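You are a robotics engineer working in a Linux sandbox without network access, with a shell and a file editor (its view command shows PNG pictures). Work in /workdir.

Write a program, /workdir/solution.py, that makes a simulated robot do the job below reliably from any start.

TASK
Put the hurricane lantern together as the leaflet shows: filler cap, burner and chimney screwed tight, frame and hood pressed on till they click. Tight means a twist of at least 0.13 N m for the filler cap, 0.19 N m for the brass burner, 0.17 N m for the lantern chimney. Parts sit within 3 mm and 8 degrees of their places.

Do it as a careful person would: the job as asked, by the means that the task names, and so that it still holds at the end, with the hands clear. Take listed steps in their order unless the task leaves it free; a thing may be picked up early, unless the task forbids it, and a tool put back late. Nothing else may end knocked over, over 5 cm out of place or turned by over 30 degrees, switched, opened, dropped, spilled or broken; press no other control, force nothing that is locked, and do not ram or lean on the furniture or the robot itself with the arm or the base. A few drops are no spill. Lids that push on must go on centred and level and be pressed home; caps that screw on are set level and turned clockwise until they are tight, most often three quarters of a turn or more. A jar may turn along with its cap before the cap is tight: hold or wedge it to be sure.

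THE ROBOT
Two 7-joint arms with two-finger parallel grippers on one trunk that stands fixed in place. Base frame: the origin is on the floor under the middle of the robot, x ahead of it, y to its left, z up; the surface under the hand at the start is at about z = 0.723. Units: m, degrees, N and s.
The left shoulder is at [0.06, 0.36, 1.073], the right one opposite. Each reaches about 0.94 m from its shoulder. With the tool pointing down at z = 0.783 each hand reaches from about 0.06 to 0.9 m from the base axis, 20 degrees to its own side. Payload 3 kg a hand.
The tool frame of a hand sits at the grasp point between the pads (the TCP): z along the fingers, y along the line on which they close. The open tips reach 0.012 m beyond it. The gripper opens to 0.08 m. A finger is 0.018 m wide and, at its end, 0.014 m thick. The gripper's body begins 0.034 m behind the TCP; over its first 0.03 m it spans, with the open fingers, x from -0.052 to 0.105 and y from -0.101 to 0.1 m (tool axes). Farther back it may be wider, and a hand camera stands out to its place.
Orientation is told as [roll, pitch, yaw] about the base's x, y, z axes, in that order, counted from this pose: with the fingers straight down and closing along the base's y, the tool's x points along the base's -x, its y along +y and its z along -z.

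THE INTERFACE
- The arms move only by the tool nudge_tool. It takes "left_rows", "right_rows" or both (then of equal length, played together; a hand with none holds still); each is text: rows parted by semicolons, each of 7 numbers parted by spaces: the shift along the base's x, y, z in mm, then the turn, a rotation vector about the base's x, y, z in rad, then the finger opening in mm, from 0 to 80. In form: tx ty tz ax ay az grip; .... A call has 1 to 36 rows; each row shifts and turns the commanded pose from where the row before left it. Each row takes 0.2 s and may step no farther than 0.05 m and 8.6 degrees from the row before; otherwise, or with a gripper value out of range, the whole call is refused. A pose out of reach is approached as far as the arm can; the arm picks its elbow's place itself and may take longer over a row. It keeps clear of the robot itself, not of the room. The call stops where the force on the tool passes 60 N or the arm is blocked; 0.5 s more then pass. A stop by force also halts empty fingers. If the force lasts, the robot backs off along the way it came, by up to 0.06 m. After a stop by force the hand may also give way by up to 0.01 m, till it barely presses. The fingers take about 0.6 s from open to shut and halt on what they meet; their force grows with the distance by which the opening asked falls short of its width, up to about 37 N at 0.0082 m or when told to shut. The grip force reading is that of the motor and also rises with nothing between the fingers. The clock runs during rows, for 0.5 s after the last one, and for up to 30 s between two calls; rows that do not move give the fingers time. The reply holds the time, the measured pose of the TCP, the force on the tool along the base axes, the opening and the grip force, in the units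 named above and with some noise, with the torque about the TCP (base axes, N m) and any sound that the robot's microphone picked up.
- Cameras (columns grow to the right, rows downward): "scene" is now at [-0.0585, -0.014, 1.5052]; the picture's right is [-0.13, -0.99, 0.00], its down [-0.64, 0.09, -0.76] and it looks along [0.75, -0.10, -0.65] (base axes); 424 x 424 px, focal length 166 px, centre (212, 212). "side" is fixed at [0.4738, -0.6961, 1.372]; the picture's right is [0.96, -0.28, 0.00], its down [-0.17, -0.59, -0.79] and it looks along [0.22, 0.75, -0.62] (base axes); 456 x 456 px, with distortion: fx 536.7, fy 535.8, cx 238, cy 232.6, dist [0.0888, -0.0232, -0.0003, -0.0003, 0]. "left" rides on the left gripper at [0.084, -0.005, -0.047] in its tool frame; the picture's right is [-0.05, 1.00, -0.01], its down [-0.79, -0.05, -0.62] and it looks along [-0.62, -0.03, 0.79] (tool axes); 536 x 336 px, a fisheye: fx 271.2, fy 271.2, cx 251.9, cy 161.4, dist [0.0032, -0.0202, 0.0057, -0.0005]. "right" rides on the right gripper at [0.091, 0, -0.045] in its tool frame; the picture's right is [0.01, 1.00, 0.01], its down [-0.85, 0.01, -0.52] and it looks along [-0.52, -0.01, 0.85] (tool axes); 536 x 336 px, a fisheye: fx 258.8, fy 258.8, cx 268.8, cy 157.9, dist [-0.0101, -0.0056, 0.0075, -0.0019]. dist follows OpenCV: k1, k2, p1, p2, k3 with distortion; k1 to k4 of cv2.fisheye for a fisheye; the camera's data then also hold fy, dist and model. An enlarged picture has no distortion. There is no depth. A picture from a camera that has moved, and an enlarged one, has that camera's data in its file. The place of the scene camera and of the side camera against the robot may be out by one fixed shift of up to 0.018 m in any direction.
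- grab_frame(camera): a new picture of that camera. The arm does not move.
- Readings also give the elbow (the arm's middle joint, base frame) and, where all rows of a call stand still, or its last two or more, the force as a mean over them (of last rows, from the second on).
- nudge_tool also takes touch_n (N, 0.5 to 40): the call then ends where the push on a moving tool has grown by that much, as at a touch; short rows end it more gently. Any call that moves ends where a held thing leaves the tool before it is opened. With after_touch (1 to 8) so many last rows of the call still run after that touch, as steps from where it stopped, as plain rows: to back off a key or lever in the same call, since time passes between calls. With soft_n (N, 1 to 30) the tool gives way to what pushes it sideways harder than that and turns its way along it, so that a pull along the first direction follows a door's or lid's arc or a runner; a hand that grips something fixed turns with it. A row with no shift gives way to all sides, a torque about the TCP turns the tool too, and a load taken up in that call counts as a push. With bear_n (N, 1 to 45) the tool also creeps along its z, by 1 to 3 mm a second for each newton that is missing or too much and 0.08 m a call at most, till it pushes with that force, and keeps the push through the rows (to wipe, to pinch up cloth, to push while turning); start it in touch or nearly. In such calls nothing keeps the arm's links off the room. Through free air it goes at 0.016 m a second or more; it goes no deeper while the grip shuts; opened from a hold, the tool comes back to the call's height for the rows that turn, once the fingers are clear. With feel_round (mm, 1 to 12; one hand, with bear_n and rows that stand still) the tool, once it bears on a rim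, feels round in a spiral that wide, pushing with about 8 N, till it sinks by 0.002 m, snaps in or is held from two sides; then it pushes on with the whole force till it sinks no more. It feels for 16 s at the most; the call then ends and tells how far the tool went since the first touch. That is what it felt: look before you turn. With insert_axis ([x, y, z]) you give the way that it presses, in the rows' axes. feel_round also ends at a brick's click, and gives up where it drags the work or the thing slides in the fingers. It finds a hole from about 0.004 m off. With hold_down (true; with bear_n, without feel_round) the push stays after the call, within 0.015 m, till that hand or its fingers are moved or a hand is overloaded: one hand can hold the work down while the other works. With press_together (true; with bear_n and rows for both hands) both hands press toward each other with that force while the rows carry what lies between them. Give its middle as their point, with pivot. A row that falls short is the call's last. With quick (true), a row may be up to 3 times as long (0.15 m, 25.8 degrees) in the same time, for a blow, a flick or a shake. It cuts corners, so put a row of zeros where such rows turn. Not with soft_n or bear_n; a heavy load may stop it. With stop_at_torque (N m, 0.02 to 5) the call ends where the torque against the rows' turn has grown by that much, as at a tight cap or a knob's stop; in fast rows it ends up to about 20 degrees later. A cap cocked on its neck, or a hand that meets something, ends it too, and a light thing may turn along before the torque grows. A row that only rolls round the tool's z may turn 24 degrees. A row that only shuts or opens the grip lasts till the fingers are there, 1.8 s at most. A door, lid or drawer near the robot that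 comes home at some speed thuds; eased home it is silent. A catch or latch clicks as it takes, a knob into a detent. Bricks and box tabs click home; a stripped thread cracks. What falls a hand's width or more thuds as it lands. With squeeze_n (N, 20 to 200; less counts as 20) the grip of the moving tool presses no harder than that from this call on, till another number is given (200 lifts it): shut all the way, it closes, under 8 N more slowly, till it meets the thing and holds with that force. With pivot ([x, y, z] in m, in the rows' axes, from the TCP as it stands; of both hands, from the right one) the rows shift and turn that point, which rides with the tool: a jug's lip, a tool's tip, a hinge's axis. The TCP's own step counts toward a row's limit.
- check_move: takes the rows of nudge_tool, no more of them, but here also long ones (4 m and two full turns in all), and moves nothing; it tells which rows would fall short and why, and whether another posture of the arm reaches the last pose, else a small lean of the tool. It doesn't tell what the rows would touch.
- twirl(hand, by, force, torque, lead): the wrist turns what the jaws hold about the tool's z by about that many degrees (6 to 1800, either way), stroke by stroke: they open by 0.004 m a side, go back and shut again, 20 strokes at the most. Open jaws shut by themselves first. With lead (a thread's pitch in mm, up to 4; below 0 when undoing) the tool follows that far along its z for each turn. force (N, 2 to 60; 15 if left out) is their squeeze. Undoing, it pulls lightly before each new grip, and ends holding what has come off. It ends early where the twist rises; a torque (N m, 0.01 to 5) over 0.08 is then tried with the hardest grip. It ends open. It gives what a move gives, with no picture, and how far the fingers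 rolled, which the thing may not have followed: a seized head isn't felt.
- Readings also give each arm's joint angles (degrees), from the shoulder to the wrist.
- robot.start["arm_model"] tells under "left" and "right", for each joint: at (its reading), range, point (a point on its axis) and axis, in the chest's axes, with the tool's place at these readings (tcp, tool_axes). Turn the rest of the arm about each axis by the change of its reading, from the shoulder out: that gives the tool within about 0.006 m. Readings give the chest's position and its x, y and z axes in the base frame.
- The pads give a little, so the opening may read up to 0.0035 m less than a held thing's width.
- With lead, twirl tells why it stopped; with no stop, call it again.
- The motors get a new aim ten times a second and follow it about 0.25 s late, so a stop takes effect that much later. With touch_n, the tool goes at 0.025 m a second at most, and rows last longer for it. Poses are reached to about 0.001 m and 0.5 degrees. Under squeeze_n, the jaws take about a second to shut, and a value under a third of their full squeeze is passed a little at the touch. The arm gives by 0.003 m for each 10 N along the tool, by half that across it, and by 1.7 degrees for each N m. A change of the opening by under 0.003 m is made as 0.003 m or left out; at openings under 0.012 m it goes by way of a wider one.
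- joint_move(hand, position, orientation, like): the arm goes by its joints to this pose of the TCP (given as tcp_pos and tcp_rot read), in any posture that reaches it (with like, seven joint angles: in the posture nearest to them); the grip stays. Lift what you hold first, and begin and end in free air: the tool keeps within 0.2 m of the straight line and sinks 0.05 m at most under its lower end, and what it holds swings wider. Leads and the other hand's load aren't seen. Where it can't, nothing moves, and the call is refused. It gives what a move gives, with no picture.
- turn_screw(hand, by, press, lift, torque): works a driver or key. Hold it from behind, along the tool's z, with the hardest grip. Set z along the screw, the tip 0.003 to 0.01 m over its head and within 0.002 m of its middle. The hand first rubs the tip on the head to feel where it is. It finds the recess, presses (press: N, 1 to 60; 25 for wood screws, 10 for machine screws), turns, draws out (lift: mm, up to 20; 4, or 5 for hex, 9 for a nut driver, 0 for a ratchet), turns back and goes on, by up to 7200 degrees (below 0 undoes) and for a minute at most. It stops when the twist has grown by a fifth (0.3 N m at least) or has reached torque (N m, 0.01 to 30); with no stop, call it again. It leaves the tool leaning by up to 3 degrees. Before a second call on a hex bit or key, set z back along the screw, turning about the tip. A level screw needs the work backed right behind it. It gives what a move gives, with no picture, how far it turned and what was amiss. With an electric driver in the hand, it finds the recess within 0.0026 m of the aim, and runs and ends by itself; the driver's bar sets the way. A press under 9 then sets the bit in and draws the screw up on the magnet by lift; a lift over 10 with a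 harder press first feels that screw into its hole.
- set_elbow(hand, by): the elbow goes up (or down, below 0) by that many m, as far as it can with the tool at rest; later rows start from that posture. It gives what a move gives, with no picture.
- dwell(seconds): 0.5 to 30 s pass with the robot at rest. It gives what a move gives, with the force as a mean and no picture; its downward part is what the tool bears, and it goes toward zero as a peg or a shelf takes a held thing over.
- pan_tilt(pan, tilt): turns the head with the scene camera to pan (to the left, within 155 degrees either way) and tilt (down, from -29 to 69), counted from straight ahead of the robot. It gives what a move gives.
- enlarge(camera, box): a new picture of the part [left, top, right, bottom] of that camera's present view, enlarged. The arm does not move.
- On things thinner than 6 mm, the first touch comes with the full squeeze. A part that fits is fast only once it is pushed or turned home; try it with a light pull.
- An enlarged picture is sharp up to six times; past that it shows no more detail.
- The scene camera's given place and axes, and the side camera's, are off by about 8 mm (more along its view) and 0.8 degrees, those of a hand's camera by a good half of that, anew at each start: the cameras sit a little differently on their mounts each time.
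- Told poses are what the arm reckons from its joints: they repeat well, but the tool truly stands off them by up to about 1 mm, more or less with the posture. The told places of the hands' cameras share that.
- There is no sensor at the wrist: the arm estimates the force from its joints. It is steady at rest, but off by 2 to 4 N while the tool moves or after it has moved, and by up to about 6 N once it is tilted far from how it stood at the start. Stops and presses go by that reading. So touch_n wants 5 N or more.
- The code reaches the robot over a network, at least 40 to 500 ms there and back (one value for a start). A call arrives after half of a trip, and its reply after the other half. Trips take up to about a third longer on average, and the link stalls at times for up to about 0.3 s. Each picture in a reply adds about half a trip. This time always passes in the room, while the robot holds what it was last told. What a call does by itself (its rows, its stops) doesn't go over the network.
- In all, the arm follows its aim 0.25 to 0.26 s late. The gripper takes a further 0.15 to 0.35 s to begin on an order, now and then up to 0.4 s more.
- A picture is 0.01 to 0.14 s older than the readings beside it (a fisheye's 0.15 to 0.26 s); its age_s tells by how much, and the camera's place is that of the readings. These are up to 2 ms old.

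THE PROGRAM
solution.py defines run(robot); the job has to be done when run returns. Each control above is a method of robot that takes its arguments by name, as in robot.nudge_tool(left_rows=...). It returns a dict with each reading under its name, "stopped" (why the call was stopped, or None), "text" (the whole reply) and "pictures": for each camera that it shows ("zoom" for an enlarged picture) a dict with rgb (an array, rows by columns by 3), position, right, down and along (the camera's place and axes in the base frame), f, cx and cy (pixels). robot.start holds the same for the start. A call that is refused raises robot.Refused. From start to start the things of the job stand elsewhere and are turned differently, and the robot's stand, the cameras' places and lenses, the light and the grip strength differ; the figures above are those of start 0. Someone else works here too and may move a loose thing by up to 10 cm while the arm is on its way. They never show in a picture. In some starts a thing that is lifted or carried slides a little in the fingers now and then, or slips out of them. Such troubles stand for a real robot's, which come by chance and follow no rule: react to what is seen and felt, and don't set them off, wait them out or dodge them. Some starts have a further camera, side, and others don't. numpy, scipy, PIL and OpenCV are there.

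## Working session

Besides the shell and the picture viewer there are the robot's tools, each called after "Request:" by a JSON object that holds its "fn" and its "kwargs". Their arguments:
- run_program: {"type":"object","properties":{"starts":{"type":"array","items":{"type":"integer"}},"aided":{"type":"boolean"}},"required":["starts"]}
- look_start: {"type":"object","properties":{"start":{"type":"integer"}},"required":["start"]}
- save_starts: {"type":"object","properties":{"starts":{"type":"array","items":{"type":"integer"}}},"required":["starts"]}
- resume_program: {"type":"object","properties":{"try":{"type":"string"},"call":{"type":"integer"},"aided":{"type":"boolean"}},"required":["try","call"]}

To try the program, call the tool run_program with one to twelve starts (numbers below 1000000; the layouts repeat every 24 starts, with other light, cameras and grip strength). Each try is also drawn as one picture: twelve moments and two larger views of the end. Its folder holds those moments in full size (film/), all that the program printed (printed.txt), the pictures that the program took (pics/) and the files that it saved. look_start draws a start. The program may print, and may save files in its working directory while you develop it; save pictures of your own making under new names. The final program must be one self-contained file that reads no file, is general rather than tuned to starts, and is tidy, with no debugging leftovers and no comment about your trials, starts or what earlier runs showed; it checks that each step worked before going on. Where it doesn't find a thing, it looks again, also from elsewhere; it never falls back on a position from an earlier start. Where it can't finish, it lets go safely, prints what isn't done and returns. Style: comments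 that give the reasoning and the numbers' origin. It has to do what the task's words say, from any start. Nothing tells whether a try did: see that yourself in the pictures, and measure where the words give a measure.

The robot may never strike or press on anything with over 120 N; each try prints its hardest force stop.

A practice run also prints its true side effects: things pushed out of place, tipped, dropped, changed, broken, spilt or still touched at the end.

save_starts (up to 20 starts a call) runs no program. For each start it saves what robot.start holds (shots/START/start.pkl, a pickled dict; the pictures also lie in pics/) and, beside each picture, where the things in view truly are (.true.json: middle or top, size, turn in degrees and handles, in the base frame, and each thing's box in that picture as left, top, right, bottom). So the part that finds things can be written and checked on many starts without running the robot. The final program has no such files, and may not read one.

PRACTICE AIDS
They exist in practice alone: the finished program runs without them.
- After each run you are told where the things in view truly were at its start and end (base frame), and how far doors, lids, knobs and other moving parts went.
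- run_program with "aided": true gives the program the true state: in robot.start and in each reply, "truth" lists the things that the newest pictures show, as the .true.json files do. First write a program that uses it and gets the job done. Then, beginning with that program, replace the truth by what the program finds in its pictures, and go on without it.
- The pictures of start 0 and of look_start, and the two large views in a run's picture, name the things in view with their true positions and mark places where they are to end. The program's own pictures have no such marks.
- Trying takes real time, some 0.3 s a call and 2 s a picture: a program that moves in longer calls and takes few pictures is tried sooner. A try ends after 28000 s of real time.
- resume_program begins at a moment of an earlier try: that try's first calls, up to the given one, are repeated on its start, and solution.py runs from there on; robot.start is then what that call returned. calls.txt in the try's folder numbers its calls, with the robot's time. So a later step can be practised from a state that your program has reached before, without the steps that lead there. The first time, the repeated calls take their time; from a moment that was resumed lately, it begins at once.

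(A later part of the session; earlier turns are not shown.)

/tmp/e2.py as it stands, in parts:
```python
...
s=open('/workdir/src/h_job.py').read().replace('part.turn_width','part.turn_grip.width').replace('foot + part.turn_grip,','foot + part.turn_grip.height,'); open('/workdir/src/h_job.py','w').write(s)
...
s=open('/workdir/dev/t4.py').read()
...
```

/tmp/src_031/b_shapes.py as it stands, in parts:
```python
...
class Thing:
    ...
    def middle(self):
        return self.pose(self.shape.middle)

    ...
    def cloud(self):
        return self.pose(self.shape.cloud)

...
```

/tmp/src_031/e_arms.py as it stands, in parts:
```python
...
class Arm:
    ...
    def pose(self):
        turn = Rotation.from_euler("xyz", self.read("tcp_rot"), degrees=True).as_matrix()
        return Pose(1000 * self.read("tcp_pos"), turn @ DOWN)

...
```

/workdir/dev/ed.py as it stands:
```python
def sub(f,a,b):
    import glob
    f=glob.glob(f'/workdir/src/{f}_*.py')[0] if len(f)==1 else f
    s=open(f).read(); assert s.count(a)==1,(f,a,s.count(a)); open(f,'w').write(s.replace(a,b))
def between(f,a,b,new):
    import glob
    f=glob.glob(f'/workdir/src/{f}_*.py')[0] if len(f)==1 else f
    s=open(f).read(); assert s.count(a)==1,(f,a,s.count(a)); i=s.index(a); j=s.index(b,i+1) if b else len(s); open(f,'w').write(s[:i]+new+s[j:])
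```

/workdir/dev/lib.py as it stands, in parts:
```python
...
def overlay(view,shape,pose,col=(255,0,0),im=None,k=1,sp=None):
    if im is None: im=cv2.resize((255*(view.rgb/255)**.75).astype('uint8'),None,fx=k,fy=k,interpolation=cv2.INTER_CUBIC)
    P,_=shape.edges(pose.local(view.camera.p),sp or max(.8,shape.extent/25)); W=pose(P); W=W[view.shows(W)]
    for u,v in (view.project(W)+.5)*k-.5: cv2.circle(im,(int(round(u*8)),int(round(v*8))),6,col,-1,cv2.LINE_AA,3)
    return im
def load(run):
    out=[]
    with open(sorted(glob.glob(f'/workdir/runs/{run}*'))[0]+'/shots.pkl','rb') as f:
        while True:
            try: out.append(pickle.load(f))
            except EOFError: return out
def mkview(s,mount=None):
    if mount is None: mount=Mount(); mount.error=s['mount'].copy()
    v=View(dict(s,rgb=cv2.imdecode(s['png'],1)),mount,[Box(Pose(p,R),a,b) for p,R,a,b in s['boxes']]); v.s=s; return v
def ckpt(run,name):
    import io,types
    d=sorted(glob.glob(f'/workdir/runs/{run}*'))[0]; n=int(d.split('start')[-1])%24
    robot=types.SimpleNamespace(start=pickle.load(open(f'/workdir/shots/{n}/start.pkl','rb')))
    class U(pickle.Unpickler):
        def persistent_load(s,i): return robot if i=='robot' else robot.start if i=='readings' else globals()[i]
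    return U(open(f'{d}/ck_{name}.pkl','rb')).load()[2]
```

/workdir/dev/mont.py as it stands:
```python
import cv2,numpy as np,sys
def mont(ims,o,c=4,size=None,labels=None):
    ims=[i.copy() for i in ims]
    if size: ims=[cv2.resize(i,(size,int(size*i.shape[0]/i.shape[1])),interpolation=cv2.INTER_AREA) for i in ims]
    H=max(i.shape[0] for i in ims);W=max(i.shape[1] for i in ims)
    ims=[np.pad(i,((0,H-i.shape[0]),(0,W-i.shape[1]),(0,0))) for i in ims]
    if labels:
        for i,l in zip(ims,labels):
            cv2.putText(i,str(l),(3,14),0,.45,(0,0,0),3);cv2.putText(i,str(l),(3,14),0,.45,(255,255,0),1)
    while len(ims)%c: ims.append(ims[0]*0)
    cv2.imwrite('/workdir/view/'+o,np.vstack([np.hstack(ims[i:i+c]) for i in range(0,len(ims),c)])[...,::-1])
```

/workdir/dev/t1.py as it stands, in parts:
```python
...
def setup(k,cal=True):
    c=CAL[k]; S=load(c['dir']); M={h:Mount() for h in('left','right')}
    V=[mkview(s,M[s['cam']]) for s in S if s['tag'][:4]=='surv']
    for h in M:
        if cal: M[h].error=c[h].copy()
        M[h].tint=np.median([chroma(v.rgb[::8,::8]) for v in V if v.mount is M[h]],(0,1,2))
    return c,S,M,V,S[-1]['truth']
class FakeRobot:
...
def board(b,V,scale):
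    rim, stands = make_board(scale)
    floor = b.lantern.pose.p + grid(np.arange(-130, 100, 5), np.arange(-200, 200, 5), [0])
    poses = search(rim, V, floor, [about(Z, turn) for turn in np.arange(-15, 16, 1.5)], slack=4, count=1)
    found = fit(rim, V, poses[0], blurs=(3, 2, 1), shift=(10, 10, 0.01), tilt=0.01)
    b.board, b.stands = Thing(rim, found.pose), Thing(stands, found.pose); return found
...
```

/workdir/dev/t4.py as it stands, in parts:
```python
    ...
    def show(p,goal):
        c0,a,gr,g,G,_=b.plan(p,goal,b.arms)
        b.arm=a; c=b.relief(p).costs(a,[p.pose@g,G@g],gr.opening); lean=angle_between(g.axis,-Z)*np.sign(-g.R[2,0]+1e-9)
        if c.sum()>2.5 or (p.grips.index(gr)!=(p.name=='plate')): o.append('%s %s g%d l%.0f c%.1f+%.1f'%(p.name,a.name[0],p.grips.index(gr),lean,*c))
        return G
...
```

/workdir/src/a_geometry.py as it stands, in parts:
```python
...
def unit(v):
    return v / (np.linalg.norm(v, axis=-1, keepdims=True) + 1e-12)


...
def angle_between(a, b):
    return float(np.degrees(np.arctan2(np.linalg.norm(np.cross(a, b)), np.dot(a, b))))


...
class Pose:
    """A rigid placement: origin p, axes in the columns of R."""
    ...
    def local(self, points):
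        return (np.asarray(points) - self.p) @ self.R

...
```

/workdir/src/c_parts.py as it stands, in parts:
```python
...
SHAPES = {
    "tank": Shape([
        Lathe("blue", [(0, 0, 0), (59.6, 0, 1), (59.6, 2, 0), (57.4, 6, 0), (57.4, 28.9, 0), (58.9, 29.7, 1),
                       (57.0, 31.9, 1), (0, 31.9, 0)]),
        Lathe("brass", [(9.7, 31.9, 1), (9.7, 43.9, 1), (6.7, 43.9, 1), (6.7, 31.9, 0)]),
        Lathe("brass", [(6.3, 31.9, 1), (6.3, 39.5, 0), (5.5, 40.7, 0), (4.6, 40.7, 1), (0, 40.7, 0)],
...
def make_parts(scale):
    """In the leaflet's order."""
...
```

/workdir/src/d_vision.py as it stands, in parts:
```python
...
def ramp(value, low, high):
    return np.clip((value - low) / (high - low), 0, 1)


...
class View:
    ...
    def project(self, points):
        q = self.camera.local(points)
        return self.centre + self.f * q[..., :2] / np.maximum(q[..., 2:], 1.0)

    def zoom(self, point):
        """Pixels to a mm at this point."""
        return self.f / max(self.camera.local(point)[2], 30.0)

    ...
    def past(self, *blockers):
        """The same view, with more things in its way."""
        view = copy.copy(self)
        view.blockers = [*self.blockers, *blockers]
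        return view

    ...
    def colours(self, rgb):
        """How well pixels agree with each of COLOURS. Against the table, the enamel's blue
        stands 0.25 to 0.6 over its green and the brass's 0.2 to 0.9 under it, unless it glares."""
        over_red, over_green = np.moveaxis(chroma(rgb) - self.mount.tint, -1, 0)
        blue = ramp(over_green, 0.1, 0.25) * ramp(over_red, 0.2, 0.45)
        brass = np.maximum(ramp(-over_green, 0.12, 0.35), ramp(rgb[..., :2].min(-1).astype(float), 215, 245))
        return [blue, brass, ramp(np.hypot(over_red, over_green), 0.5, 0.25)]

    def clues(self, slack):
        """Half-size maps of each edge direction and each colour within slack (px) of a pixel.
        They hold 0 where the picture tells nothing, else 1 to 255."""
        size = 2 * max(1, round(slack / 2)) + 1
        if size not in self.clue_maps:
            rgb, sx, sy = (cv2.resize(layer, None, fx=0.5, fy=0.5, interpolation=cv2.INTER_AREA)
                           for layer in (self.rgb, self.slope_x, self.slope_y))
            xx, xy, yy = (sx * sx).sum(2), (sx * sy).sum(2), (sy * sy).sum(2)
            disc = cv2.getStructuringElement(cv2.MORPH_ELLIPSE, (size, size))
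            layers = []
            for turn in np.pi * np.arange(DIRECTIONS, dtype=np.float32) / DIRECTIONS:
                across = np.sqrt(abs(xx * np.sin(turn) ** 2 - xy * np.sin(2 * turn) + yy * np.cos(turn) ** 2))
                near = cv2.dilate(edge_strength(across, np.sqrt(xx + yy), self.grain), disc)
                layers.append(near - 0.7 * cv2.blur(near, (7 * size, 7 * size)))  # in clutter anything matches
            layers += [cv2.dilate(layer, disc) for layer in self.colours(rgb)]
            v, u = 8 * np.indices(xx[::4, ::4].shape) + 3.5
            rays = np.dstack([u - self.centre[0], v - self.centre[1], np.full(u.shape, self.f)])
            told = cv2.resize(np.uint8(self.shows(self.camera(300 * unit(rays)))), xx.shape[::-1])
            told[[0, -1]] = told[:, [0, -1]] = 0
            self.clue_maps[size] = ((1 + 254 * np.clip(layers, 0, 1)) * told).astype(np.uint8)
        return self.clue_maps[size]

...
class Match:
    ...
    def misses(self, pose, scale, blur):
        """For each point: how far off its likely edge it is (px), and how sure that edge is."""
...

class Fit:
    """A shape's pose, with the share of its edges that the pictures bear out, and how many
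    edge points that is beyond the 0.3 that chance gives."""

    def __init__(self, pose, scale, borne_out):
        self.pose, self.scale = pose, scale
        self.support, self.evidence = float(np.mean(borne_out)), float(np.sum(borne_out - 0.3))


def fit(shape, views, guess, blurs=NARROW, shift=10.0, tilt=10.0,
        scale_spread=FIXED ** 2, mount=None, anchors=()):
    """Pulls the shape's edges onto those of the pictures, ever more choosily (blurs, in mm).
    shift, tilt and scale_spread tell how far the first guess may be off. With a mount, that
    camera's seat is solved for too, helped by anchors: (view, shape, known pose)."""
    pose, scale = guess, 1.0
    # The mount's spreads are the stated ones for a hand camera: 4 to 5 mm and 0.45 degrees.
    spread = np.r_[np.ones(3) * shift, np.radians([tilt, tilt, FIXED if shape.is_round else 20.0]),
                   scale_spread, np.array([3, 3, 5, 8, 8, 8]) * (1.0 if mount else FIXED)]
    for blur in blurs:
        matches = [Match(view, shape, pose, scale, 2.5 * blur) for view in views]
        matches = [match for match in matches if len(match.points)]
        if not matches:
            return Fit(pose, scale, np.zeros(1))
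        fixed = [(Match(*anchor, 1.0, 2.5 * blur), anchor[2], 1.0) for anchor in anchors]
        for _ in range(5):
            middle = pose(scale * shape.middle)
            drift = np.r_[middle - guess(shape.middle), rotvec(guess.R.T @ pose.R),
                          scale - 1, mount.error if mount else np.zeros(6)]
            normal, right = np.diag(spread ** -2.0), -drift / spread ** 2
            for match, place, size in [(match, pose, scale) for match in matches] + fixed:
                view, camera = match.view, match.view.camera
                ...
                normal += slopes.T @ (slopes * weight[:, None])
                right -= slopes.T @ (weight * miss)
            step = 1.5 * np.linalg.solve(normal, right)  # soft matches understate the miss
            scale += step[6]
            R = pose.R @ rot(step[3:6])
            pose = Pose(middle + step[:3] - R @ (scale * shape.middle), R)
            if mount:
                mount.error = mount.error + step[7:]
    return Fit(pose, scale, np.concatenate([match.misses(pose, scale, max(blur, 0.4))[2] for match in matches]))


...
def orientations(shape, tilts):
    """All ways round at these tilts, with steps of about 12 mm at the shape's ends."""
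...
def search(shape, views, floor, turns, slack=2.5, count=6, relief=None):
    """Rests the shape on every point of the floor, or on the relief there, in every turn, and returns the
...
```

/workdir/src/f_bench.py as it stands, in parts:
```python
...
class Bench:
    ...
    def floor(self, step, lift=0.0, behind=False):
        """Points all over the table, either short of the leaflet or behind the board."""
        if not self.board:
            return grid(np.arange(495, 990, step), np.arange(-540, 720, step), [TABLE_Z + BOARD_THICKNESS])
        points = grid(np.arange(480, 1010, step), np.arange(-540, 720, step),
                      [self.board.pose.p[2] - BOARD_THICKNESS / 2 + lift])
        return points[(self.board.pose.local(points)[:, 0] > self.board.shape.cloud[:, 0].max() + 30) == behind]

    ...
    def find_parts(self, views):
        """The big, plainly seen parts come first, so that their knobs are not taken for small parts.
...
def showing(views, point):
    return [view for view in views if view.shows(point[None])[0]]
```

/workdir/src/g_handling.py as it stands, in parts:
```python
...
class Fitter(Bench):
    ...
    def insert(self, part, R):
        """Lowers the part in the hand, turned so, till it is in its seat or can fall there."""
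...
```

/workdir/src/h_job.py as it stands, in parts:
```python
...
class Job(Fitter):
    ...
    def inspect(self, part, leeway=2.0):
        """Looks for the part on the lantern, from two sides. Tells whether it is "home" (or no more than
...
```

```bash
cd /workdir && cat dev/t7.py dev/t6.py dev/t1.py dev/x2.py dev/dbg.py dev/opt.py dev/lib.py; ls runs | tail -30; df -h /workdir | tail -1
```

```text
# per-stage merits true(false) in run 033
from lib import *
import lib
for run in sys.argv[1:]:
  for sl in (slice(-36,-20),slice(-20,None)):
    S=load(run); job=ckpt(run,'end'); sc=[s for s in S if s['tag'].startswith('scan')]; T=S[-1]['truth']
    M={a.name:a.mount for a in job.arms}; V=[mkview(s,M[s['cam']]) for s in sc[sl]]
    job.loose=[p for p in make_parts(job.lantern.shape.radius/SHAPES['tank'].radius)[1:] if T[p.name]['centre'][2]>.6]; t0=time.time()
    rec={}; g0=job.guesses; cur=[]
    def gs(part,views):
        for l,v,P in g0(part,views):
            rec.setdefault(part.name,[]).append([]); cur[:]=[part,l]; yield l,v,P
    def spy(*a,**kw):
        F=fit(*a,**kw); p,l=cur; rec[p.name][-1].append((l*F.support/p.clarity*.7**(angle_between(F.pose.axis,a[2].axis)/20),np.linalg.norm(F.pose(p.shape.middle)-np.array(T[p.name]['centre'])*1000),F.pose(p.shape.middle))); return F
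    job.guesses=gs; lib.fit=spy; job.find_parts([v.past(job.lantern) for v in V]); o=[]; lib.fit=fit
    for p in job.loose:
        e=np.linalg.norm((p.middle-np.array(T[p.name]['centre'])*1000)) if p.pose else 999
        if e>5 or T[p.name]['tilt']>80: o.append('%s%s %s'%('!!!%s'%(p.middle[:2].round() if p.pose else '') if e>5 else '',p.name[:4],'/'.join('%.0f(%.0f)'%(100*max([m for m,d,_ in r if d<25],default=0),100*max([m for m,d,_ in r if d>=25],default=0)) for r in rec[p.name])))
    print(run[-2:],' | '.join(o),'%.0fs'%(time.time()-t0),flush=True)
# offline: find + locate of fallen parts (run 033)
from lib import *
import lib
for run in sys.argv[1:]:
    S=load(run); job=ckpt(run,'end'); sc=[s for s in S if s['tag'].startswith('scan')]; k=max(i for i,s in enumerate(S) if s['tag'].startswith('scan')); T=S[-1]['truth']
    M={a.name:a.mount for a in job.arms}; V=[mkview(s,M[s['cam']]) for s in sc[-36:-20]]
    job.loose=make_parts(job.lantern.shape.radius/SHAPES['tank'].radius)[1:]; t0=time.time(); job.find_parts([v.past(job.lantern) for v in V]); print(run,'%.0fs'%(time.time()-t0))
    for p in job.loose:
        t=T[p.name]; e=lambda:'%.0f t%.0f'%(np.linalg.norm(p.middle-1000*np.array(t['centre'])),p.pose.tilt) if p.pose else 'none'; o='  %s t%d z%.0f: %s'%(p.name,t['tilt'],t['centre'][2]*1000,e())
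        C=[mkview(s,M[s['cam']]) for s in S[k+1:] if s['part']==p.name]
        if p.pose and C:
            job.look_round=lambda *a:C; p.handled=True; t0=time.time()
            try: job.locate(p); o+=' -> '+e()
            except Trouble as x: o+=' -> '+str(x)
            o+=' %.0fs'%(time.time()-t0)
        print(o,end=';',flush=True)
    print()
from lib import *
CAL=pickle.load(open('/workdir/dev/cal.pkl','rb'))
def setup(k,cal=True):
    c=CAL[k]; S=load(c['dir']); M={h:Mount() for h in('left','right')}
    V=[mkview(s,M[s['cam']]) for s in S if s['tag'][:4]=='surv']
    for h in M:
        if cal: M[h].error=c[h].copy()
        M[h].tint=np.median([chroma(v.rgb[::8,::8]) for v in V if v.mount is M[h]],(0,1,2))
    return c,S,M,V,S[-1]['truth']
class FakeRobot:
    def __init__(s,k): s.start=pickle.load(open(f'/workdir/shots/{k%24}/start.pkl','rb'))
def board(b,V,scale):
    rim, stands = make_board(scale)
    floor = b.lantern.pose.p + grid(np.arange(-130, 100, 5), np.arange(-200, 200, 5), [0])
    poses = search(rim, V, floor, [about(Z, turn) for turn in np.arange(-15, 16, 1.5)], slack=4, count=1)
    found = fit(rim, V, poses[0], blurs=(3, 2, 1), shift=(10, 10, 0.01), tilt=0.01)
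    b.board, b.stands = Thing(rim, found.pose), Thing(stands, found.pose); return found
if __name__=='__main__':
  for k in map(int,sys.argv[1:]):
    c,S,M,V,T=setup(k,False); b=Bench(FakeRobot(k)); t0=time.time(); b.find_lantern(V)
    print(k,'tank err',b.lantern.pose.p-c['T'][0],'%.1fs'%(time.time()-t0),end=' ')
    c,S,M,V,T=setup(k); b.lantern,*b.loose=make_parts(c['scale']); b.lantern.pose=Pose(*c['T']); t0=time.time()
    F=board(b,V,c['scale']); print('board',F.pose.p,'%.1f sup %.2f %.1fs'%(heading(F.pose.R[:,0]),F.support,time.time()-t0))
    import lib; rec={}; g0=b.guesses; cur=[]
    def gs(part,views):
        for l,P in g0(part,views):
            rec.setdefault(part.name,[]).append([]); cur[:]=[part,l]; yield l,P
    def spy(*a,**kw):
        F=fit(*a,**kw); p,l=cur; rec[p.name][-1].append((l*F.support/p.clarity,np.linalg.norm(F.pose(p.shape.middle)-np.array(T[p.name]['centre'])*1000))); return F
    b.guesses=gs; lib.fit=spy; t0=time.time(); b.find_parts(V); o=[]; lib.fit=fit
    for p in b.loose:
        e=np.linalg.norm((p.middle-np.array(T[p.name]['centre'])*1000)) if p.pose else 999
        o.append('%s%s %.0f %s'%('!!!' if e>(14 if p.name=='frame' else 5) else '',p.name[:4],e,'/'.join('%.0f(%.0f)'%(100*max([m for m,d in r if d<25],default=0),100*max([m for m,d in r if d>=25],default=0)) for r in rec[p.name])))
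    print('    ',' | '.join(o),'%.0fs'%(time.time()-t0),flush=True)
    pickle.dump(dict(scale=c['scale'],tank=c['T'],board=(F.pose.p,F.pose.R),parts={p.name:p.pose and (p.pose.p,p.pose.R) for p in b.loose}),open(f'/workdir/dev/found_{k}.pkl','wb'))
# harness: no screwing, every part is dropped once on its way
ATTEMPTS=4; DROPPED=set(); RNG=[None]; ONLY=None
Job.screw=lambda s,p:None
_mp=make_parts
def make_parts(scale):
    P={p.name:p for p in _mp(scale)}
    for n,m in(('cap',None),('burner','wick'),('chimney','hood')):
        d=P[n].lowered-P[n].seat.p[2]; P[n].seat.p[2]+=d
        if m: P[m].seat.p[2]+=d; P[m].entry+=d; P[m].lowered+=d
    return list(P.values())
_insp=Job.inspect
def _xinsp(self,part,leeway=2.): return _insp(self,part,7 if part.twist or part.name in('wick','hood') else leeway)
Job.inspect=_xinsp
_mt=Job.move_tank
Job.move_tank=lambda s:_mt(s) if len(s.loose)==10 else None
_c2=Link.call
def _xcall(self,name,**k):
    j=JOB[0]
    if RNG[0] is None: RNG[0]=np.random.default_rng(int(self.robot.start['pictures']['left']['f']*1000))
    if name=='nudge_tool' and j.load and j.load.name not in DROPPED and who()[0]=='travel' and (not ONLY or j.load.name in ONLY):
        DROPPED.add(j.load.name); key=j.arm.name+'_rows'; rows=k[key].split(';'); n=RNG[0].integers(0,max(1,len(rows)-3))
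        rows=rows[:n]+[r.rsplit(' ',1)[0]+' %.1f'%min(80,j.arm.width+9) for r in rows[n:n+4]]
        log('DROP',j.load.name,n,len(k[key].split(';'))); _c2(self,name,**{key:';'.join(rows)})
        r=_c2(self,name,**{key:'0 0 25 0 0 0 %s;'%rows[-1].split()[-1]*2+'0 0 0 0 0 0 0'}); r['stopped']='the held thing left the tool'; return r
    return _c2(self,name,**k)
Link.call=_xcall
_p2=Job.persist
def _xp(self,name,step):
    try: _p2(self,name,step)
    except Trouble:
        log('!! FAILED',name)
        if name not in('cap','wick','guard','globe'): raise
        self.let_go(); p=next(p for p in self.loose if p.name==name); self.loose.remove(p)
        if p.pose: self.stands.shape=self.stands.shape.joined(p.shape,self.stands.pose.inverse()@p.pose)
Job.persist=_xp
_sv=Job.survey
def _xsv(self,v):
    try: _sv(self,v)
    finally: log('!! LIES',tstr(self.loose[0].name if len(DROPPED)>1 else 'tank'),'rel',(1000*(np.array(TRUTH[NAMES[self.loose[0].name]]['centre'])-TRUTH[NAMES['tank']]['centre'])).round())
Job.survey=_xsv
import pickle, time, sys, traceback, io, base64, zlib
np.set_printoptions(precision=2,suppress=True,linewidth=200)
NAMES={'tank':'lantern tank','cap':'filler cap','burner':'brass burner','wick':'wick holder','cone':'burner cone','plate':'globe plate','globe':'glass globe','guard':'wire guard','frame':'lantern frame','chimney':'lantern chimney','hood':'lantern hood'}
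TRUTH={}; SPENT={}; LOG=open('log.txt','w'); NCALL=[0]; JOB=[None]; T0=time.time(); RESUME=None; STOP_AFTER=None
def log(*a): print(*a,file=LOG,flush=True)
def tstr(*ns): return ' | '.join(f"T:{n} {[round(v*1000) for v in t['centre']]} y{t['yaw']:.0f} t{t['tilt']} z{[round(v*1000) for v in t['foot_top_z']]}" for n in ns for t in [TRUTH.get(NAMES[n])] if t)
def who(k=2):
    o=[]; f=sys._getframe(k)
    while f:
        n=f.f_code.co_name
        if n[0] not in '_<' and n not in('call','play','move','shift','fit_lantern','follow_lantern'): o.append(n)
        f=f.f_back
    return o
_call=Link.call
def _dcall(self,name,**k):
    if not TRUTH: TRUTH.update({t['name']:t for t in self.robot.start.get('truth',[])})
    NCALL[0]+=1
    t0=time.time(); r=_call(self,name,**k); t0=time.time()-t0; SPENT[name]=SPENT.get(name,0)+t0
    TRUTH.update({t['name']:t for t in r.get('truth',[])})
    if name not in('enlarge','grab_frame'):
        extra=[l for l in r['text'].split('\n') if not re.match(r'(t:|stops so far|hardest press|left_|right_|chest|head pan|left joints|right joints)',l)]
        hs=[k['hand']] if 'hand' in k else [h for h in('left','right') if h+'_rows' in k]
        o={a:b for a,b in k.items() if not a.endswith('rows') and a!='hand'}
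        s=' '.join(f"{h[0]} {np.array(r[h+'_tcp_pos'])*1000} {np.array(r[h+'_tcp_rot'])} F{np.array(r[h+'_wrist_force'])} Mz{r[h+'_wrist_torque'][2]} w{1000*r[h+'_gripper_width']:.1f}" for h in hs if h+'_tcp_pos' in r)
        with open('joints.pkl','ab') as f: [pickle.dump((NCALL[0],who()[0],h,r[h+'_tcp_pos'],r[h+'_tcp_rot'],r[h+'_joint angles']),f) for h in hs if h+'_tcp_pos' in r]
        log(f"  #{NCALL[0]} {who()[0]} t{r.get('t'):.0f}/{t0:.1f}",o or '',re.sub(r'\s+',' ',s),extra or '')
    elif 'heard' in r['text']: log('  heard in picture',re.findall('heard.*',r['text']))
    return r
Link.call=_dcall
_look=Arm.look; _vinit=View.__init__
def _dvinit(self,picture,*a):
    _vinit(self,picture,*a); self.picture=picture; self.n=NCALL[0]
View.__init__=_dvinit
def _dlook(self,point,radius,*a,**k):
    v=_look(self,point,radius,*a,**k)
    z=dict(v.picture); z['png']=cv2.imencode('.png',z.pop('rgb'))[1]; j=JOB[0]
    z.update(tag='/'.join(who()[:3]),part=j.loose[0].name if j.loose else '',cam=self.name,call=NCALL[0],tool=(self.pose.p,self.pose.R),width=self.width,mount=self.mount.error.copy(),
             boxes=[(b.pose.p,b.pose.R,b.low,b.high) for b in v.blockers],truth={n:TRUTH.get(m) for n,m in NAMES.items()},point=point)
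    with open('shots.pkl','ab') as f: pickle.dump(z,f)
    return v
Arm.look=_dlook
_fit=fit
def _dfit(shape,views,guess,*a,**k):
    F=_fit(shape,views,guess,*a,**k); w=who(); j=JOB[0]
    if w[0]=='find_parts': return F
    n=next((p.name for p in [j.lantern,*j.loose] if p.shape is shape),'?'); t=TRUTH.get(NAMES.get(n)); e=''
    if t: e='err%s t%d'%(np.round(np.r_[F.pose(shape.middle*(n!='tank'))[:2],F.pose(shape.cloud)[:,2].min()]-1000*np.r_[t['centre'][:2],t['foot_top_z'][0]],1),t['tilt'])
    log(' fit',w[0],n,np.round(F.pose.p,1),'d',np.round(F.pose.p-guess.p,1),'tilt %.1f'%F.pose.tilt,'' if shape.is_round else 'yaw %.1f'%heading(F.pose.R[:,0]),'sup %.2f'%F.support,e)
    with open('fits.pkl','ab') as f:
        pts=[]
        for v in views:
            P,_=shape.edges(F.pose.local(v.camera.p)/F.scale,max(1,shape.extent/20)); W=F.pose(P*F.scale); pts.append((v.n,np.float32(v.project(W[v.shows(W)]))))
        pickle.dump(dict(call=NCALL[0],who=w[0],name=n,pts=pts,sup=F.support,pose=(F.pose.p,F.pose.R),guess=(guess.p,guess.R)),f)
    return F
fit=_dfit
def trace(cls,name,show=lambda j,r,*a:''):
    f=getattr(cls,name)
    def _g(self,*a,**k):
        log('>>',name,*[p.name for p in a if hasattr(p,'name')],'(%.0fs)'%(time.time()-T0))
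        try: r=f(self,*a,**k)
        except Trouble as e: log('!! TROUBLE',name,e,tstr(*[p.name for p in a if isinstance(p,Part)])); raise
        s=show(self,r,*a)
        if s: log('<<',name,s)
        return r
    setattr(cls,name,_g)
def _perr(p):
    t=TRUTH.get(NAMES[p.name])
    return '%s %s'%(p.name,'none' if not p.pose else '?' if not t else '%.0f t%.0f/%d'%(np.linalg.norm(p.middle-1000*np.array(t['centre'])),p.pose.tilt,t['tilt']))
trace(Job,'find_parts',lambda j,r,*a:' | '.join(map(_perr,j.loose)))
trace(Job,'calibrate',lambda j,r,arm:'%s %.4f'%(arm.mount.error,r))
trace(Job,'choose_spot',lambda j,r:str(r.p))
def _plan(r): return '%s lean %.0f cost %.1f w%.0f %s'%(r.arm.name,angle_between(r.grasp.axis,-Z)*np.sign(-r.grasp.R[2,0]+1e-9),r.cost,r.grip.width,'ASIDE %s tilt %.0f'%(r.goal.p.round(),r.goal.tilt) if r.aside else '')
_pick=Job.pick
def _dpick(self,part,plan): log('<< plan',_plan(plan),'from tilt %.0f'%part.pose.tilt,tstr(part.name)); return _pick(self,part,plan)
Job.pick=_dpick
for _n in('locate','pick','insert','screw','press_home','let_go','survey','set_down'): trace(Job,_n)
trace(Job,'inspect',lambda j,r,p,*a:'%s high %s off %s tilt %.1f %s'%(p.name,r,np.round((p.pose or Pose()).p-(j.lantern.pose@p.seat).p,1),(p.pose or Pose()).tilt,tstr('tank',p.name)))
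def checkpoint(name,job):
    G=globals(); robot=job.link.robot
    class P(pickle.Pickler):
        def persistent_id(s,o):
            if o is robot: return 'robot'
            if o is job.link.readings: return 'readings'
            if isinstance(o,type) and G.get(o.__name__) is o: return o.__name__
        def reducer_override(s,o): return (Shape,(o.bodies,o.is_round,o.riders)) if isinstance(o,Shape) else NotImplemented
    with open(f'ck_{name}.pkl','wb') as f: P(f).dump((NCALL[0],TRUTH,job))
    log('CHECKPOINT',name,'call',NCALL[0])
def restore(robot):
    class U(pickle.Unpickler):
        def persistent_load(s,i): return robot if i=='robot' else robot.start if i=='readings' else globals()[i]
    NCALL[0],t,state=U(io.BytesIO(zlib.decompress(base64.b85decode(RESUME)))).load(); TRUTH.update(t); return state
class Halt(Exception): pass
_persist=Job.persist
def _dpersist(self,name,step):
    self.link.call('dwell',seconds=.5); checkpoint(name+(str(len(self.loose)) if name=='tank' and self.loose else ''),self); _persist(self,name,step)
    if name==STOP_AFTER: raise Halt
Job.persist=_dpersist
_run=run; _jinit=Job.__init__
def _djinit(self,robot):
    JOB[0]=self
    if RESUME:
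        self.__dict__.update(restore(robot).__dict__)
        fresh={p.name:p for p in make_parts(self.lantern.shape.radius/SHAPES['tank'].radius if len(self.loose)>2 else self.loose[0].shape.radius/SHAPES[self.loose[0].name].radius if self.loose else 1)}
        for p in [self.lantern,*self.loose]:
            for k,v in fresh[p.name].__dict__.items():
                if k not in p.__dict__ or (p is not self.lantern and k not in('pose','handled','mistaken')): setattr(p,k,v)
        if self.board and len(self.loose)<8: Job.move_tank=lambda s:None
    else: _jinit(self,robot)
Job.__init__=_djinit
def run(robot):
    try: _run(robot)
    except Halt: pass
    except Exception: log(traceback.format_exc()); print(traceback.format_exc()[-600:])
    log('END %.0fs'%(time.time()-T0),{k:round(v) for k,v in SPENT.items()}); print('calls',NCALL[0],'%.0fs'%(time.time()-T0))
ATTEMPTS=3
import glob,sys,pickle,time
sys.path.insert(0,'/workdir/dev')
for _f in sorted(glob.glob('/workdir/src/[a-y]_*.py')): exec(compile(open(_f).read(),_f,'exec'))
from mont import mont
np.set_printoptions(precision=2,suppress=True,linewidth=170)
def overlay(view,shape,pose,col=(255,0,0),im=None,k=1,sp=None):
    if im is None: im=cv2.resize((255*(view.rgb/255)**.75).astype('uint8'),None,fx=k,fy=k,interpolation=cv2.INTER_CUBIC)
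    P,_=shape.edges(pose.local(view.camera.p),sp or max(.8,shape.extent/25)); W=pose(P); W=W[view.shows(W)]
    for u,v in (view.project(W)+.5)*k-.5: cv2.circle(im,(int(round(u*8)),int(round(v*8))),6,col,-1,cv2.LINE_AA,3)
    return im
def load(run):
    out=[]
    with open(sorted(glob.glob(f'/workdir/runs/{run}*'))[0]+'/shots.pkl','rb') as f:
        while True:
            try: out.append(pickle.load(f))
            except EOFError: return out
def mkview(s,mount=None):
    if mount is None: mount=Mount(); mount.error=s['mount'].copy()
    v=View(dict(s,rgb=cv2.imdecode(s['png'],1)),mount,[Box(Pose(p,R),a,b) for p,R,a,b in s['boxes']]); v.s=s; return v
def ckpt(run,name):
    import io,types
    d=sorted(glob.glob(f'/workdir/runs/{run}*'))[0]; n=int(d.split('start')[-1])%24
    robot=types.SimpleNamespace(start=pickle.load(open(f'/workdir/shots/{n}/start.pkl','rb')))
    class U(pickle.Unpickler):
        def persistent_load(s,i): return robot if i=='robot' else robot.start if i=='readings' else globals()[i]
    return U(open(f'{d}/ck_{name}.pkl','rb')).load()[2]
027_start19
027_start23
027_start3
027_start7
028_start13
029_start13
030_start13
031_start49
031_start51
031_start56
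031_start58
031_start59
031_start61
031_start66
031_start68
031_start69
031_start70
032_start24
032_start25
032_start28
032_start31
032_start32
032_start34
032_start39
032_start44
033_start24
033_start25
033_start28
033_start31
033_start44
/dev/vda        252G  7.2G   75G   9% /
```

```bash
cd /workdir/dev && (timeout 550 python3 t7.py 033_start24 033_start25 033_start28 > /tmp/t7a.txt 2>&1 &) ; timeout 550 python3 t7.py 033_start31 033_start44; sleep 20; cat /tmp/t7a.txt
```

```text
31 !!![ 835. -362.]cap 0(33)/0(0)/0(64) | burn 19(23)/0(0)/55(28) | cone 20(22)/0(25)/63(46) | glob 30(39)/0(40)/101(96) 38s
31 !!![ 837. -350.]cap 0(40)/0(0)/0(39)/0(51) | burn 24(19)/0(0)/60(21) | cone 19(32)/0(24)/65(33) | !!![796. 670.]glob 24(40)/0(34)/84(118) 51s
44 !!![ 739. -460.]wick 0(36)/0(18)/0(30)/0(34) | hood 0(21)/0(24)/71(29) 31s
44 !!!wick 0(26)/0(16)/0(22)/0(22) | hood 23(28)/0(21)/67(30) 34s
24 wick 0(43)/0(21)/55(24) | plat 36(10)/37(10)/0(17)/108(20) | !!![991. -69.]glob 33(36)/0(58) 19s
24 wick 0(40)/0(14)/51(21)/24(21) | plat 28(13)/34(11)/0(18)/99(20) | !!![494.  41.]glob 30(35)/0(45)/92(97) 38s
25 !!![ 752. -482.]cap 21(33)/0(0)/61(81) | burn 20(27)/0(0)/76(38) | wick 0(33)/0(12)/68(36) | cone 16(29)/0(33)/55(29)/39(44) | hood 18(28)/0(21)/87(28) 58s
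25 cap 26(30)/0(0)/57(44) | burn 23(35)/0(0)/66(27) | wick 0(24)/0(17)/72(24) | cone 16(28)/0(29)/57(42) | hood 21(25)/0(20)/85(25) 36s
```

```bash
cd /workdir/dev && cat /tmp/t7a.txt | tail -2; cat > t8.py <<'EOF'
# details of the best true and false hits of fallen parts
from lib import *
import lib
ims=[]
for arg in sys.argv[1:]:
    run,k,name=arg.split(':'); sl=(slice(-36,-20),slice(-20,None))[int(k)]
    S=load(run); job=ckpt(run,'end'); sc=[s for s in S if s['tag'].startswith('scan')]; T=S[-1]['truth']
    M={a.name:a.mount for a in job.arms}; V=[mkview(s,M[s['cam']]).past(job.lantern) for s in sc[sl]]
    p=[p for p in make_parts(job.lantern.shape.radius/SHAPES['tank'].radius) if p.name==name][0]
    c=1000*np.array(T[name]['centre']); fl=job.floor(2.5); turns=orientations(p.shape,p.rests)
    for tag,f in(('true',fl[np.linalg.norm((fl-c)[:,:2],axis=1)<25]),('false',fl[np.linalg.norm((fl-c)[:,:2],axis=1)>40])):
        G=search(p.shape,V,f,turns,2.5)
        Fs=[(fit(p.shape,showing(V,g(p.shape.middle)),g,blurs=(3,2,1.2,.7,.5),shift=(10,10,2)),g) for g in G]
        if not Fs: print(arg,tag,'none'); continue
        F,g=max(Fs,key=lambda x:x[0].support); vs=showing(V,g(p.shape.middle))
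        print(arg,tag,F.pose(p.shape.middle).round(),job.board.pose.local(F.pose(p.shape.middle)).round(),'sup %.2f ev %.0f n %.0f views %d tilt %.0f/%d'%(F.support,F.evidence,F.evidence/(F.support-.3),len(vs),F.pose.tilt,T[name]['tilt']))
        for v in sorted(vs,key=lambda v:-v.zoom(F.pose.p))[:1]:
            u=v.project(F.pose(p.shape.middle)); r=int(p.shape.extent*v.zoom(F.pose.p)*1.6)+8
            for im in (v.rgb,None):
                if im is None: im=overlay(v,p.shape,F.pose,k=3); a=cv2.getRectSubPix(im,(6*r,6*r),tuple(3*u+1))
                else: a=cv2.getRectSubPix(im,(2*r,2*r),tuple(u))
                ims.append(cv2.resize(a,(200,200),interpolation=cv2.INTER_CUBIC))
rows=[np.hstack((ims[i:i+4]+[ims[0]*0]*4)[:4]) for i in range(0,len(ims),4)]
cv2.imwrite('/workdir/view/t8.png',np.vstack(rows)[...,::-1])
EOF
python3 t8.py 033_start31:0:cap 033_start25:0:cap 033_start31:1:globe 033_start24:1:globe 033_start44:0:wick
```

```text
25 !!![ 752. -482.]cap 21(33)/0(0)/61(81) | burn 20(27)/0(0)/76(38) | wick 0(33)/0(12)/68(36) | cone 16(29)/0(33)/55(29)/39(44) | hood 18(28)/0(21)/87(28) 58s
25 cap 26(30)/0(0)/57(44) | burn 23(35)/0(0)/66(27) | wick 0(24)/0(17)/72(24) | cone 16(28)/0(29)/57(42) | hood 21(25)/0(20)/85(25) 36s
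033_start31:0:cap true none
033_start31:0:cap false [ 835. -362.  741.] [  35. -445.    8.] sup 0.49 ev 43 n 229 views 1 tilt 82/88
033_start25:0:cap true [705. -37. 742.] [-44. -74.  11.] sup 0.48 ev 267 n 1464 views 8 tilt 87/88
033_start25:0:cap false [ 752. -482.  740.] [  23. -516.    8.] sup 0.58 ev 101 n 365 views 2 tilt 89/88
033_start31:1:globe true [696. -27. 767.] [-101. -108.   34.] sup 0.32 ev 26 n 1027 views 4 tilt 103/103
033_start31:1:globe false [607. 365. 762.] [-186.  285.   29.] sup 0.37 ev 45 n 603 views 2 tilt 83/103
033_start24:1:globe true [ 738. -130.  762.] [-26. -85.  33.] sup 0.35 ev 122 n 2511 views 8 tilt 103/103
033_start24:1:globe false [ 804. -284.  758.] [  53. -233.   29.] sup 0.29 ev -6 n 671 views 3 tilt 90/103
033_start44:0:wick true [667. 210. 732.] [-63. 156.   6.] sup 0.44 ev 109 n 792 views 4 tilt 82/90
033_start44:0:wick false [ 728. -407.  728.] [ -62. -464.    3.] sup 0.23 ev -41 n 546 views 3 tilt 93/90
```

View /workdir/view/t8.png

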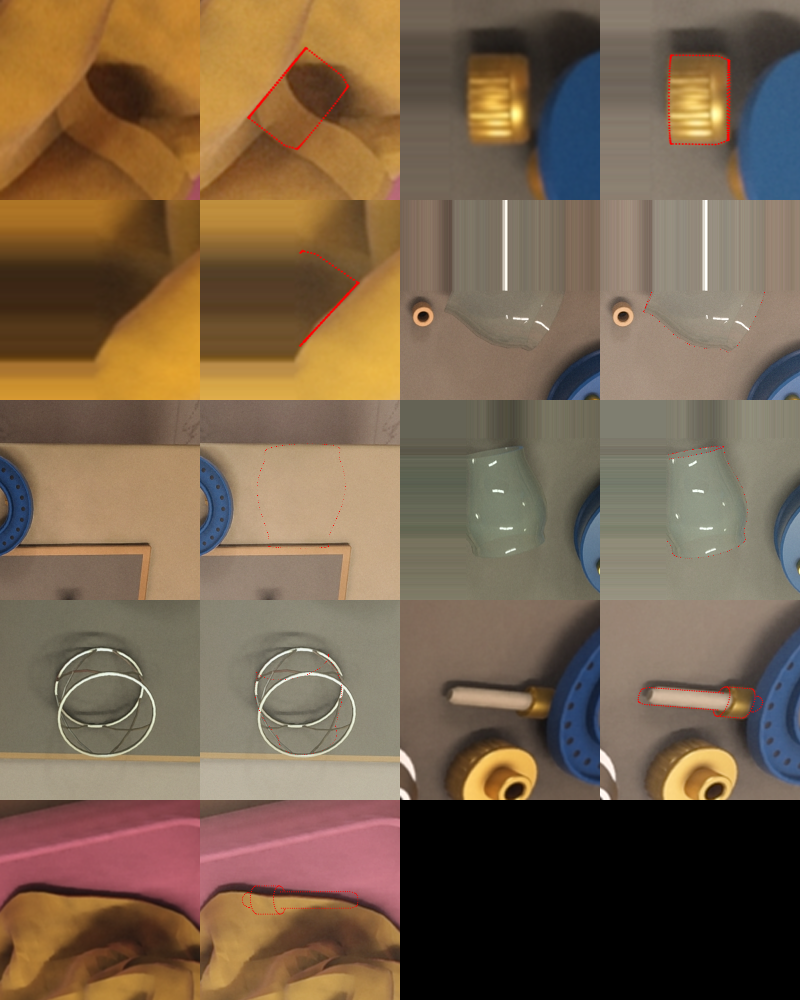

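```bash
cd /workdir/dev && cat > t9.py <<'EOF'
from lib import *
ims=[]
for arg in sys.argv[1:]:
    run,k,name=arg.split(':'); sl=(slice(-36,-20),slice(-20,None))[int(k)]
    S=load(run); job=ckpt(run,'end'); sc=[s for s in S if s['tag'].startswith('scan')]; T=S[-1]['truth']
    M={a.name:a.mount for a in job.arms}; V=[mkview(s,M[s['cam']]).past(job.lantern) for s in sc[sl]]
    c=1000*np.array(T[name]['centre']); print(c,job.board.pose.local(c),T[name]['foot_top_z'],job.board.pose.p,job.board.shape.cloud.max(0))
    for v in showing(V,c)[:4]:
        u=v.project(c); r=int(40*v.zoom(c)); a=cv2.getRectSubPix(v.rgb,(2*r,2*r),tuple(u)); b=np.uint8(255*np.dstack(v.colours(a)))
        ims+=[cv2.resize(x,(110,110)) for x in(a,b)]
rows=[np.hstack((ims[i:i+8]+[ims[0]*0]*8)[:8]) for i in range(0,len(ims),8)]
cv2.imwrite('/workdir/view/t8.png',np.vstack(rows)[...,::-1])
EOF
python3 t9.py 033_start31:0:cap 033_start31:1:cap 033_start44:0:wick
```

```text
[606. 298. 737.] [-187.53  217.78    4.37] [0.721, 0.752] [795.53  81.96 732.63] [142.21 343.16   0.  ]
[606. 298. 737.] [-187.53  217.78    4.37] [0.721, 0.752] [795.53  81.96 732.63] [142.21 343.16   0.  ]
[667. 211. 733.] [-62.51 157.17   7.08] [0.724, 0.743] [744.42  60.62 725.92] [137.99 332.97   0.  ]
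```

View /workdir/view/t8.png

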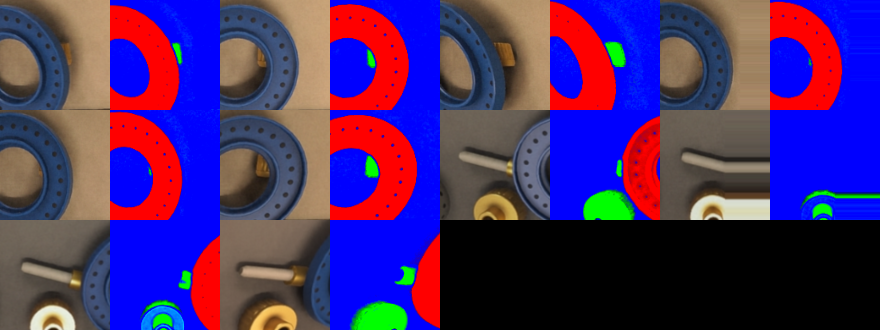

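```bash
cd /workdir && cat dev/ed.py && python3 - <<'EOF'
import sys; sys.path.insert(0,'dev')
from ed import *
import inspect; print(inspect.signature(sub))
EOF
```

```text
def sub(f,a,b):
    import glob
    f=glob.glob(f'/workdir/src/{f}_*.py')[0] if len(f)==1 else f
    s=open(f).read(); assert s.count(a)==1,(f,a,s.count(a)); open(f,'w').write(s.replace(a,b))
def between(f,a,b,new):
    import glob
    f=glob.glob(f'/workdir/src/{f}_*.py')[0] if len(f)==1 else f
    s=open(f).read(); assert s.count(a)==1,(f,a,s.count(a)); i=s.index(a); j=s.index(b,i+1) if b else len(s); open(f,'w').write(s[:i]+new+s[j:])
(f, a, b)
```

```bash
cd /workdir && python3 - <<'EOF'
import sys; sys.path.insert(0,'dev')
from ed import *
between('d','class Fit:','def fit(','''class Fit:
    """A shape's pose, and how well the pictures bear it out.
    support:  the share of its edge points that lie on edges of the pictures
    evidence: how many points that is beyond the 0.3 that chance gives
    weakest:  the support in the worst of four directions, since any straight edge bears out one
    """

    def __init__(self, pose, scale, borne_out=np.zeros(1), normals=np.zeros((1, 2))):
        self.pose, self.scale = pose, scale
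        self.support, self.evidence = float(np.mean(borne_out)), float(np.sum(borne_out - 0.3))
        weights = (normals @ unit(np.array([(1, 0), (1, 1), (0, 1), (-1, 1)])).T) ** 4
        self.weakest = float(np.min(borne_out @ weights / (weights.sum(0) + 10)))


''')
sub('d',"return Fit(pose, scale, np.zeros(1))","return Fit(pose, scale)")
sub('d',"""    return Fit(pose, scale, np.concatenate([match.misses(pose, scale, max(blur, 0.4))[2] for match in matches]))
""","""    borne_out = np.concatenate([match.misses(pose, scale, max(blur, 0.4))[2] for match in matches])
    return Fit(pose, scale, borne_out, np.vstack([match.normals for match in matches]))
""")
sub('d',"""            layers += [cv2.dilate(layer, disc) for layer in self.colours(rgb)]
""","""            blue, brass, plain = self.colours(rgb)
            brass *= ramp(cv2.blur(brass, (15 * size, 15 * size)), 0.55, 0.35)  # no brass part is 60 mm wide
            layers += [cv2.dilate(layer, disc) for layer in (blue, brass, plain)]
""")
EOF
cd dev && cat > t7.py <<'EOF'
# per-stage merits true(false): support:weakest; args RUN (fallen, run 033) or layout number 24..47
from t1 import *
import lib
def report(tag,job,V,T,show):
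    rec={}; g0=job.guesses; cur=[]; t0=time.time()
    def gs(part,views):
        for l,v,P in g0(part,views):
            rec.setdefault(part.name,[]).append([]); cur[:]=[part,l]; yield l,v,P
    def spy(*a,**kw):
        F=fit(*a,**kw); p,l=cur; k=l/p.clarity*.7**(angle_between(F.pose.axis,a[2].axis)/20)
        rec[p.name][-1].append((100*k*F.weakest,100*k*F.support,np.linalg.norm(F.pose(p.shape.middle)-np.array(T[p.name]['centre'])*1000))); return F
    job.guesses=gs; lib.fit=spy; job.find_parts(V); o=[]; lib.fit=fit; del job.guesses
    for p in job.loose:
        e=np.linalg.norm((p.middle-np.array(T[p.name]['centre'])*1000)) if p.pose else 999; bad=e>(14 if p.name=='frame' else 5)
        b=lambda L:'%.0f:%.0f'%max(L,default=(0,0))[:2]
        if bad or show(p): o.append('%s%s %s'%('!!!%s'%(p.middle[:2].round() if p.pose else '') if bad else '',p.name[:3],'/'.join('%s(%s)'%(b([x for x in r if x[2]<25]),b([x for x in r if x[2]>=25])) for r in rec[p.name]).replace('0:0','')))
    print(tag,' | '.join(o),'%.0fs'%(time.time()-t0),flush=True)
    pickle.dump(rec,open(f'/tmp/rec_{tag}.pkl','wb'))
for run in sys.argv[1:]:
  if run.isdigit():
    k=int(run); c,S,M,V,T=setup(k); b=Bench(FakeRobot(k)); b.lantern,*b.loose=make_parts(c['scale']); b.lantern.pose=Pose(*c['T']); board(b,V,c['scale'])
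    report('L'+run,b,V,T,lambda p:False); continue
  for sl in (slice(-36,-20),slice(-20,None)):
    S=load(run); job=ckpt(run,'end'); sc=[s for s in S if s['tag'].startswith('scan')]; T=S[-1]['truth']
    M={a.name:a.mount for a in job.arms}; V=[mkview(s,M[s['cam']]).past(job.lantern) for s in sc[sl]]
    job.loose=[p for p in make_parts(job.lantern.shape.radius/SHAPES['tank'].radius)[1:] if T[p.name]['centre'][2]>.6]
    report(run[-2:],job,V,T,lambda p:T[p.name]['tilt']>80)
EOF
(timeout 570 python3 t7.py $(seq 24 47) > /tmp/t7a.txt 2>&1 &) ; timeout 560 python3 t7.py 033_start24 033_start25 033_start28 033_start31 033_start44; cat /tmp/t7a.txt | tr '\n' ' '
```

```text
24 wic (24:31)/(18:21)/34:55(16:20) | pla 33:36(8:10)/34:37(6:10)/(14:17)/98:108(13:20) | !!![991. -69.]glo 25:33(29:34)/(49:58) 19s
24 wic (15:19)/(9:11)/35:51(18:21)/18:24(17:24) | pla 25:28(11:13)/31:34(9:11)/(11:18)/89:99(11:20) | !!![494.  41.]glo 27:30(21:26)/(38:45)/90:92(36:63) 42s
25 !!![ 684. -485.]cap 17:21(15:33)/()/55:61(40:45) | bur 14:20(11:26)/()/66:76(13:21) | wic (24:28)/(10:12)/51:68(17:19) | con 16:16(25:29)/(21:33)/51:55(25:29)/36:39(29:32) | hoo 13:18(24:28)/(19:21)/82:87(24:28) 63s
25 !!![ 681. -480.]cap 21:26(19:24)/()/52:57(7:50) | bur 20:23(11:14)/()/61:66(12:25) | wic 10:17(18:24)/(15:17)/52:72(18:20) | con 12:16(26:28)/(20:29)/52:57(36:40) | hoo 13:21(21:25)/(15:20)/81:85(21:25) 39s
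28 !!![ 786. -341.]cap 24:32(21:30)/()/24:32(38:66) | !!![ 733. -428.]bur (15:18)/()/(15:18)/(12:15) | wic 11:13(16:23)/(16:20)/58:87(17:24) | !!![680. 435.]glo (26:37)/(31:44)/(30:48) | chi 30:35()/(17:24)/71:74() | hoo 13:16(23:25)/(10:18)/46:54(26:30)/34:40(25:30) 48s
28 !!!cap (10:23)/()/(26:33)/(21:23) | !!![637.  36.]bur (15:18)/()/(15:18)/(12:16) | wic (18:21)/(13:18)/60:88(14:16) | !!![ 512. -139.]glo 13:21(20:36)/(31:43)/(33:52) | chi 27:31()/(15:19)/89:94() | hoo 14:24(22:27)/(12:18)/56:71(29:31) 53s
31 !!![ 754. -441.]cap (22:29)/()/(22:29)/(18:27) | bur 18:19(9:11)/()/53:55(19:24) | con 17:20(20:22)/(16:25)/56:63(20:22) | glo 17:30(25:36)/(29:40)/68:101(18:78) 45s
31 !!![ 756. -442.]cap (14:20)/()/(13:40)/(8:20) | bur 21:24(9:18)/()/57:60(17:20) | con 16:19(29:32)/(19:24)/61:65(29:33) | !!![796. 670.]glo 20:24(24:35)/(28:33)/73:84(25:57) 52s
44 !!![580. 350.]wic (26:33)/(17:18)/(14:16)/(16:19) | hoo (19:21)/(20:24)/65:71(22:29) 30s
44 !!![ 740. -462.]wic (18:21)/(14:16)/(13:14)/(13:19) | hoo 18:23(23:28)/(20:21)/65:67(28:30) 32s
L24  14s L25  15s L26  17s L27  18s L28  24s L29  18s L30  21s L31  17s L32  17s L33 !!![511. 376.]glo 35:54(28:32)/(22:27)/35:54(19:87) 31s L34  16s L35  17s L36 !!![852. 110.]glo 99:104(25:28) | !!![864. -41.]gua 80:95(32:38) 12s L37 !!![1013.   36.]glo 40:55(20:38)/(44:58) 19s L38  11s L39  12s L40  12s L41  11s L42  11s L43  10s L44  11s L45  18s L46  11s 
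```

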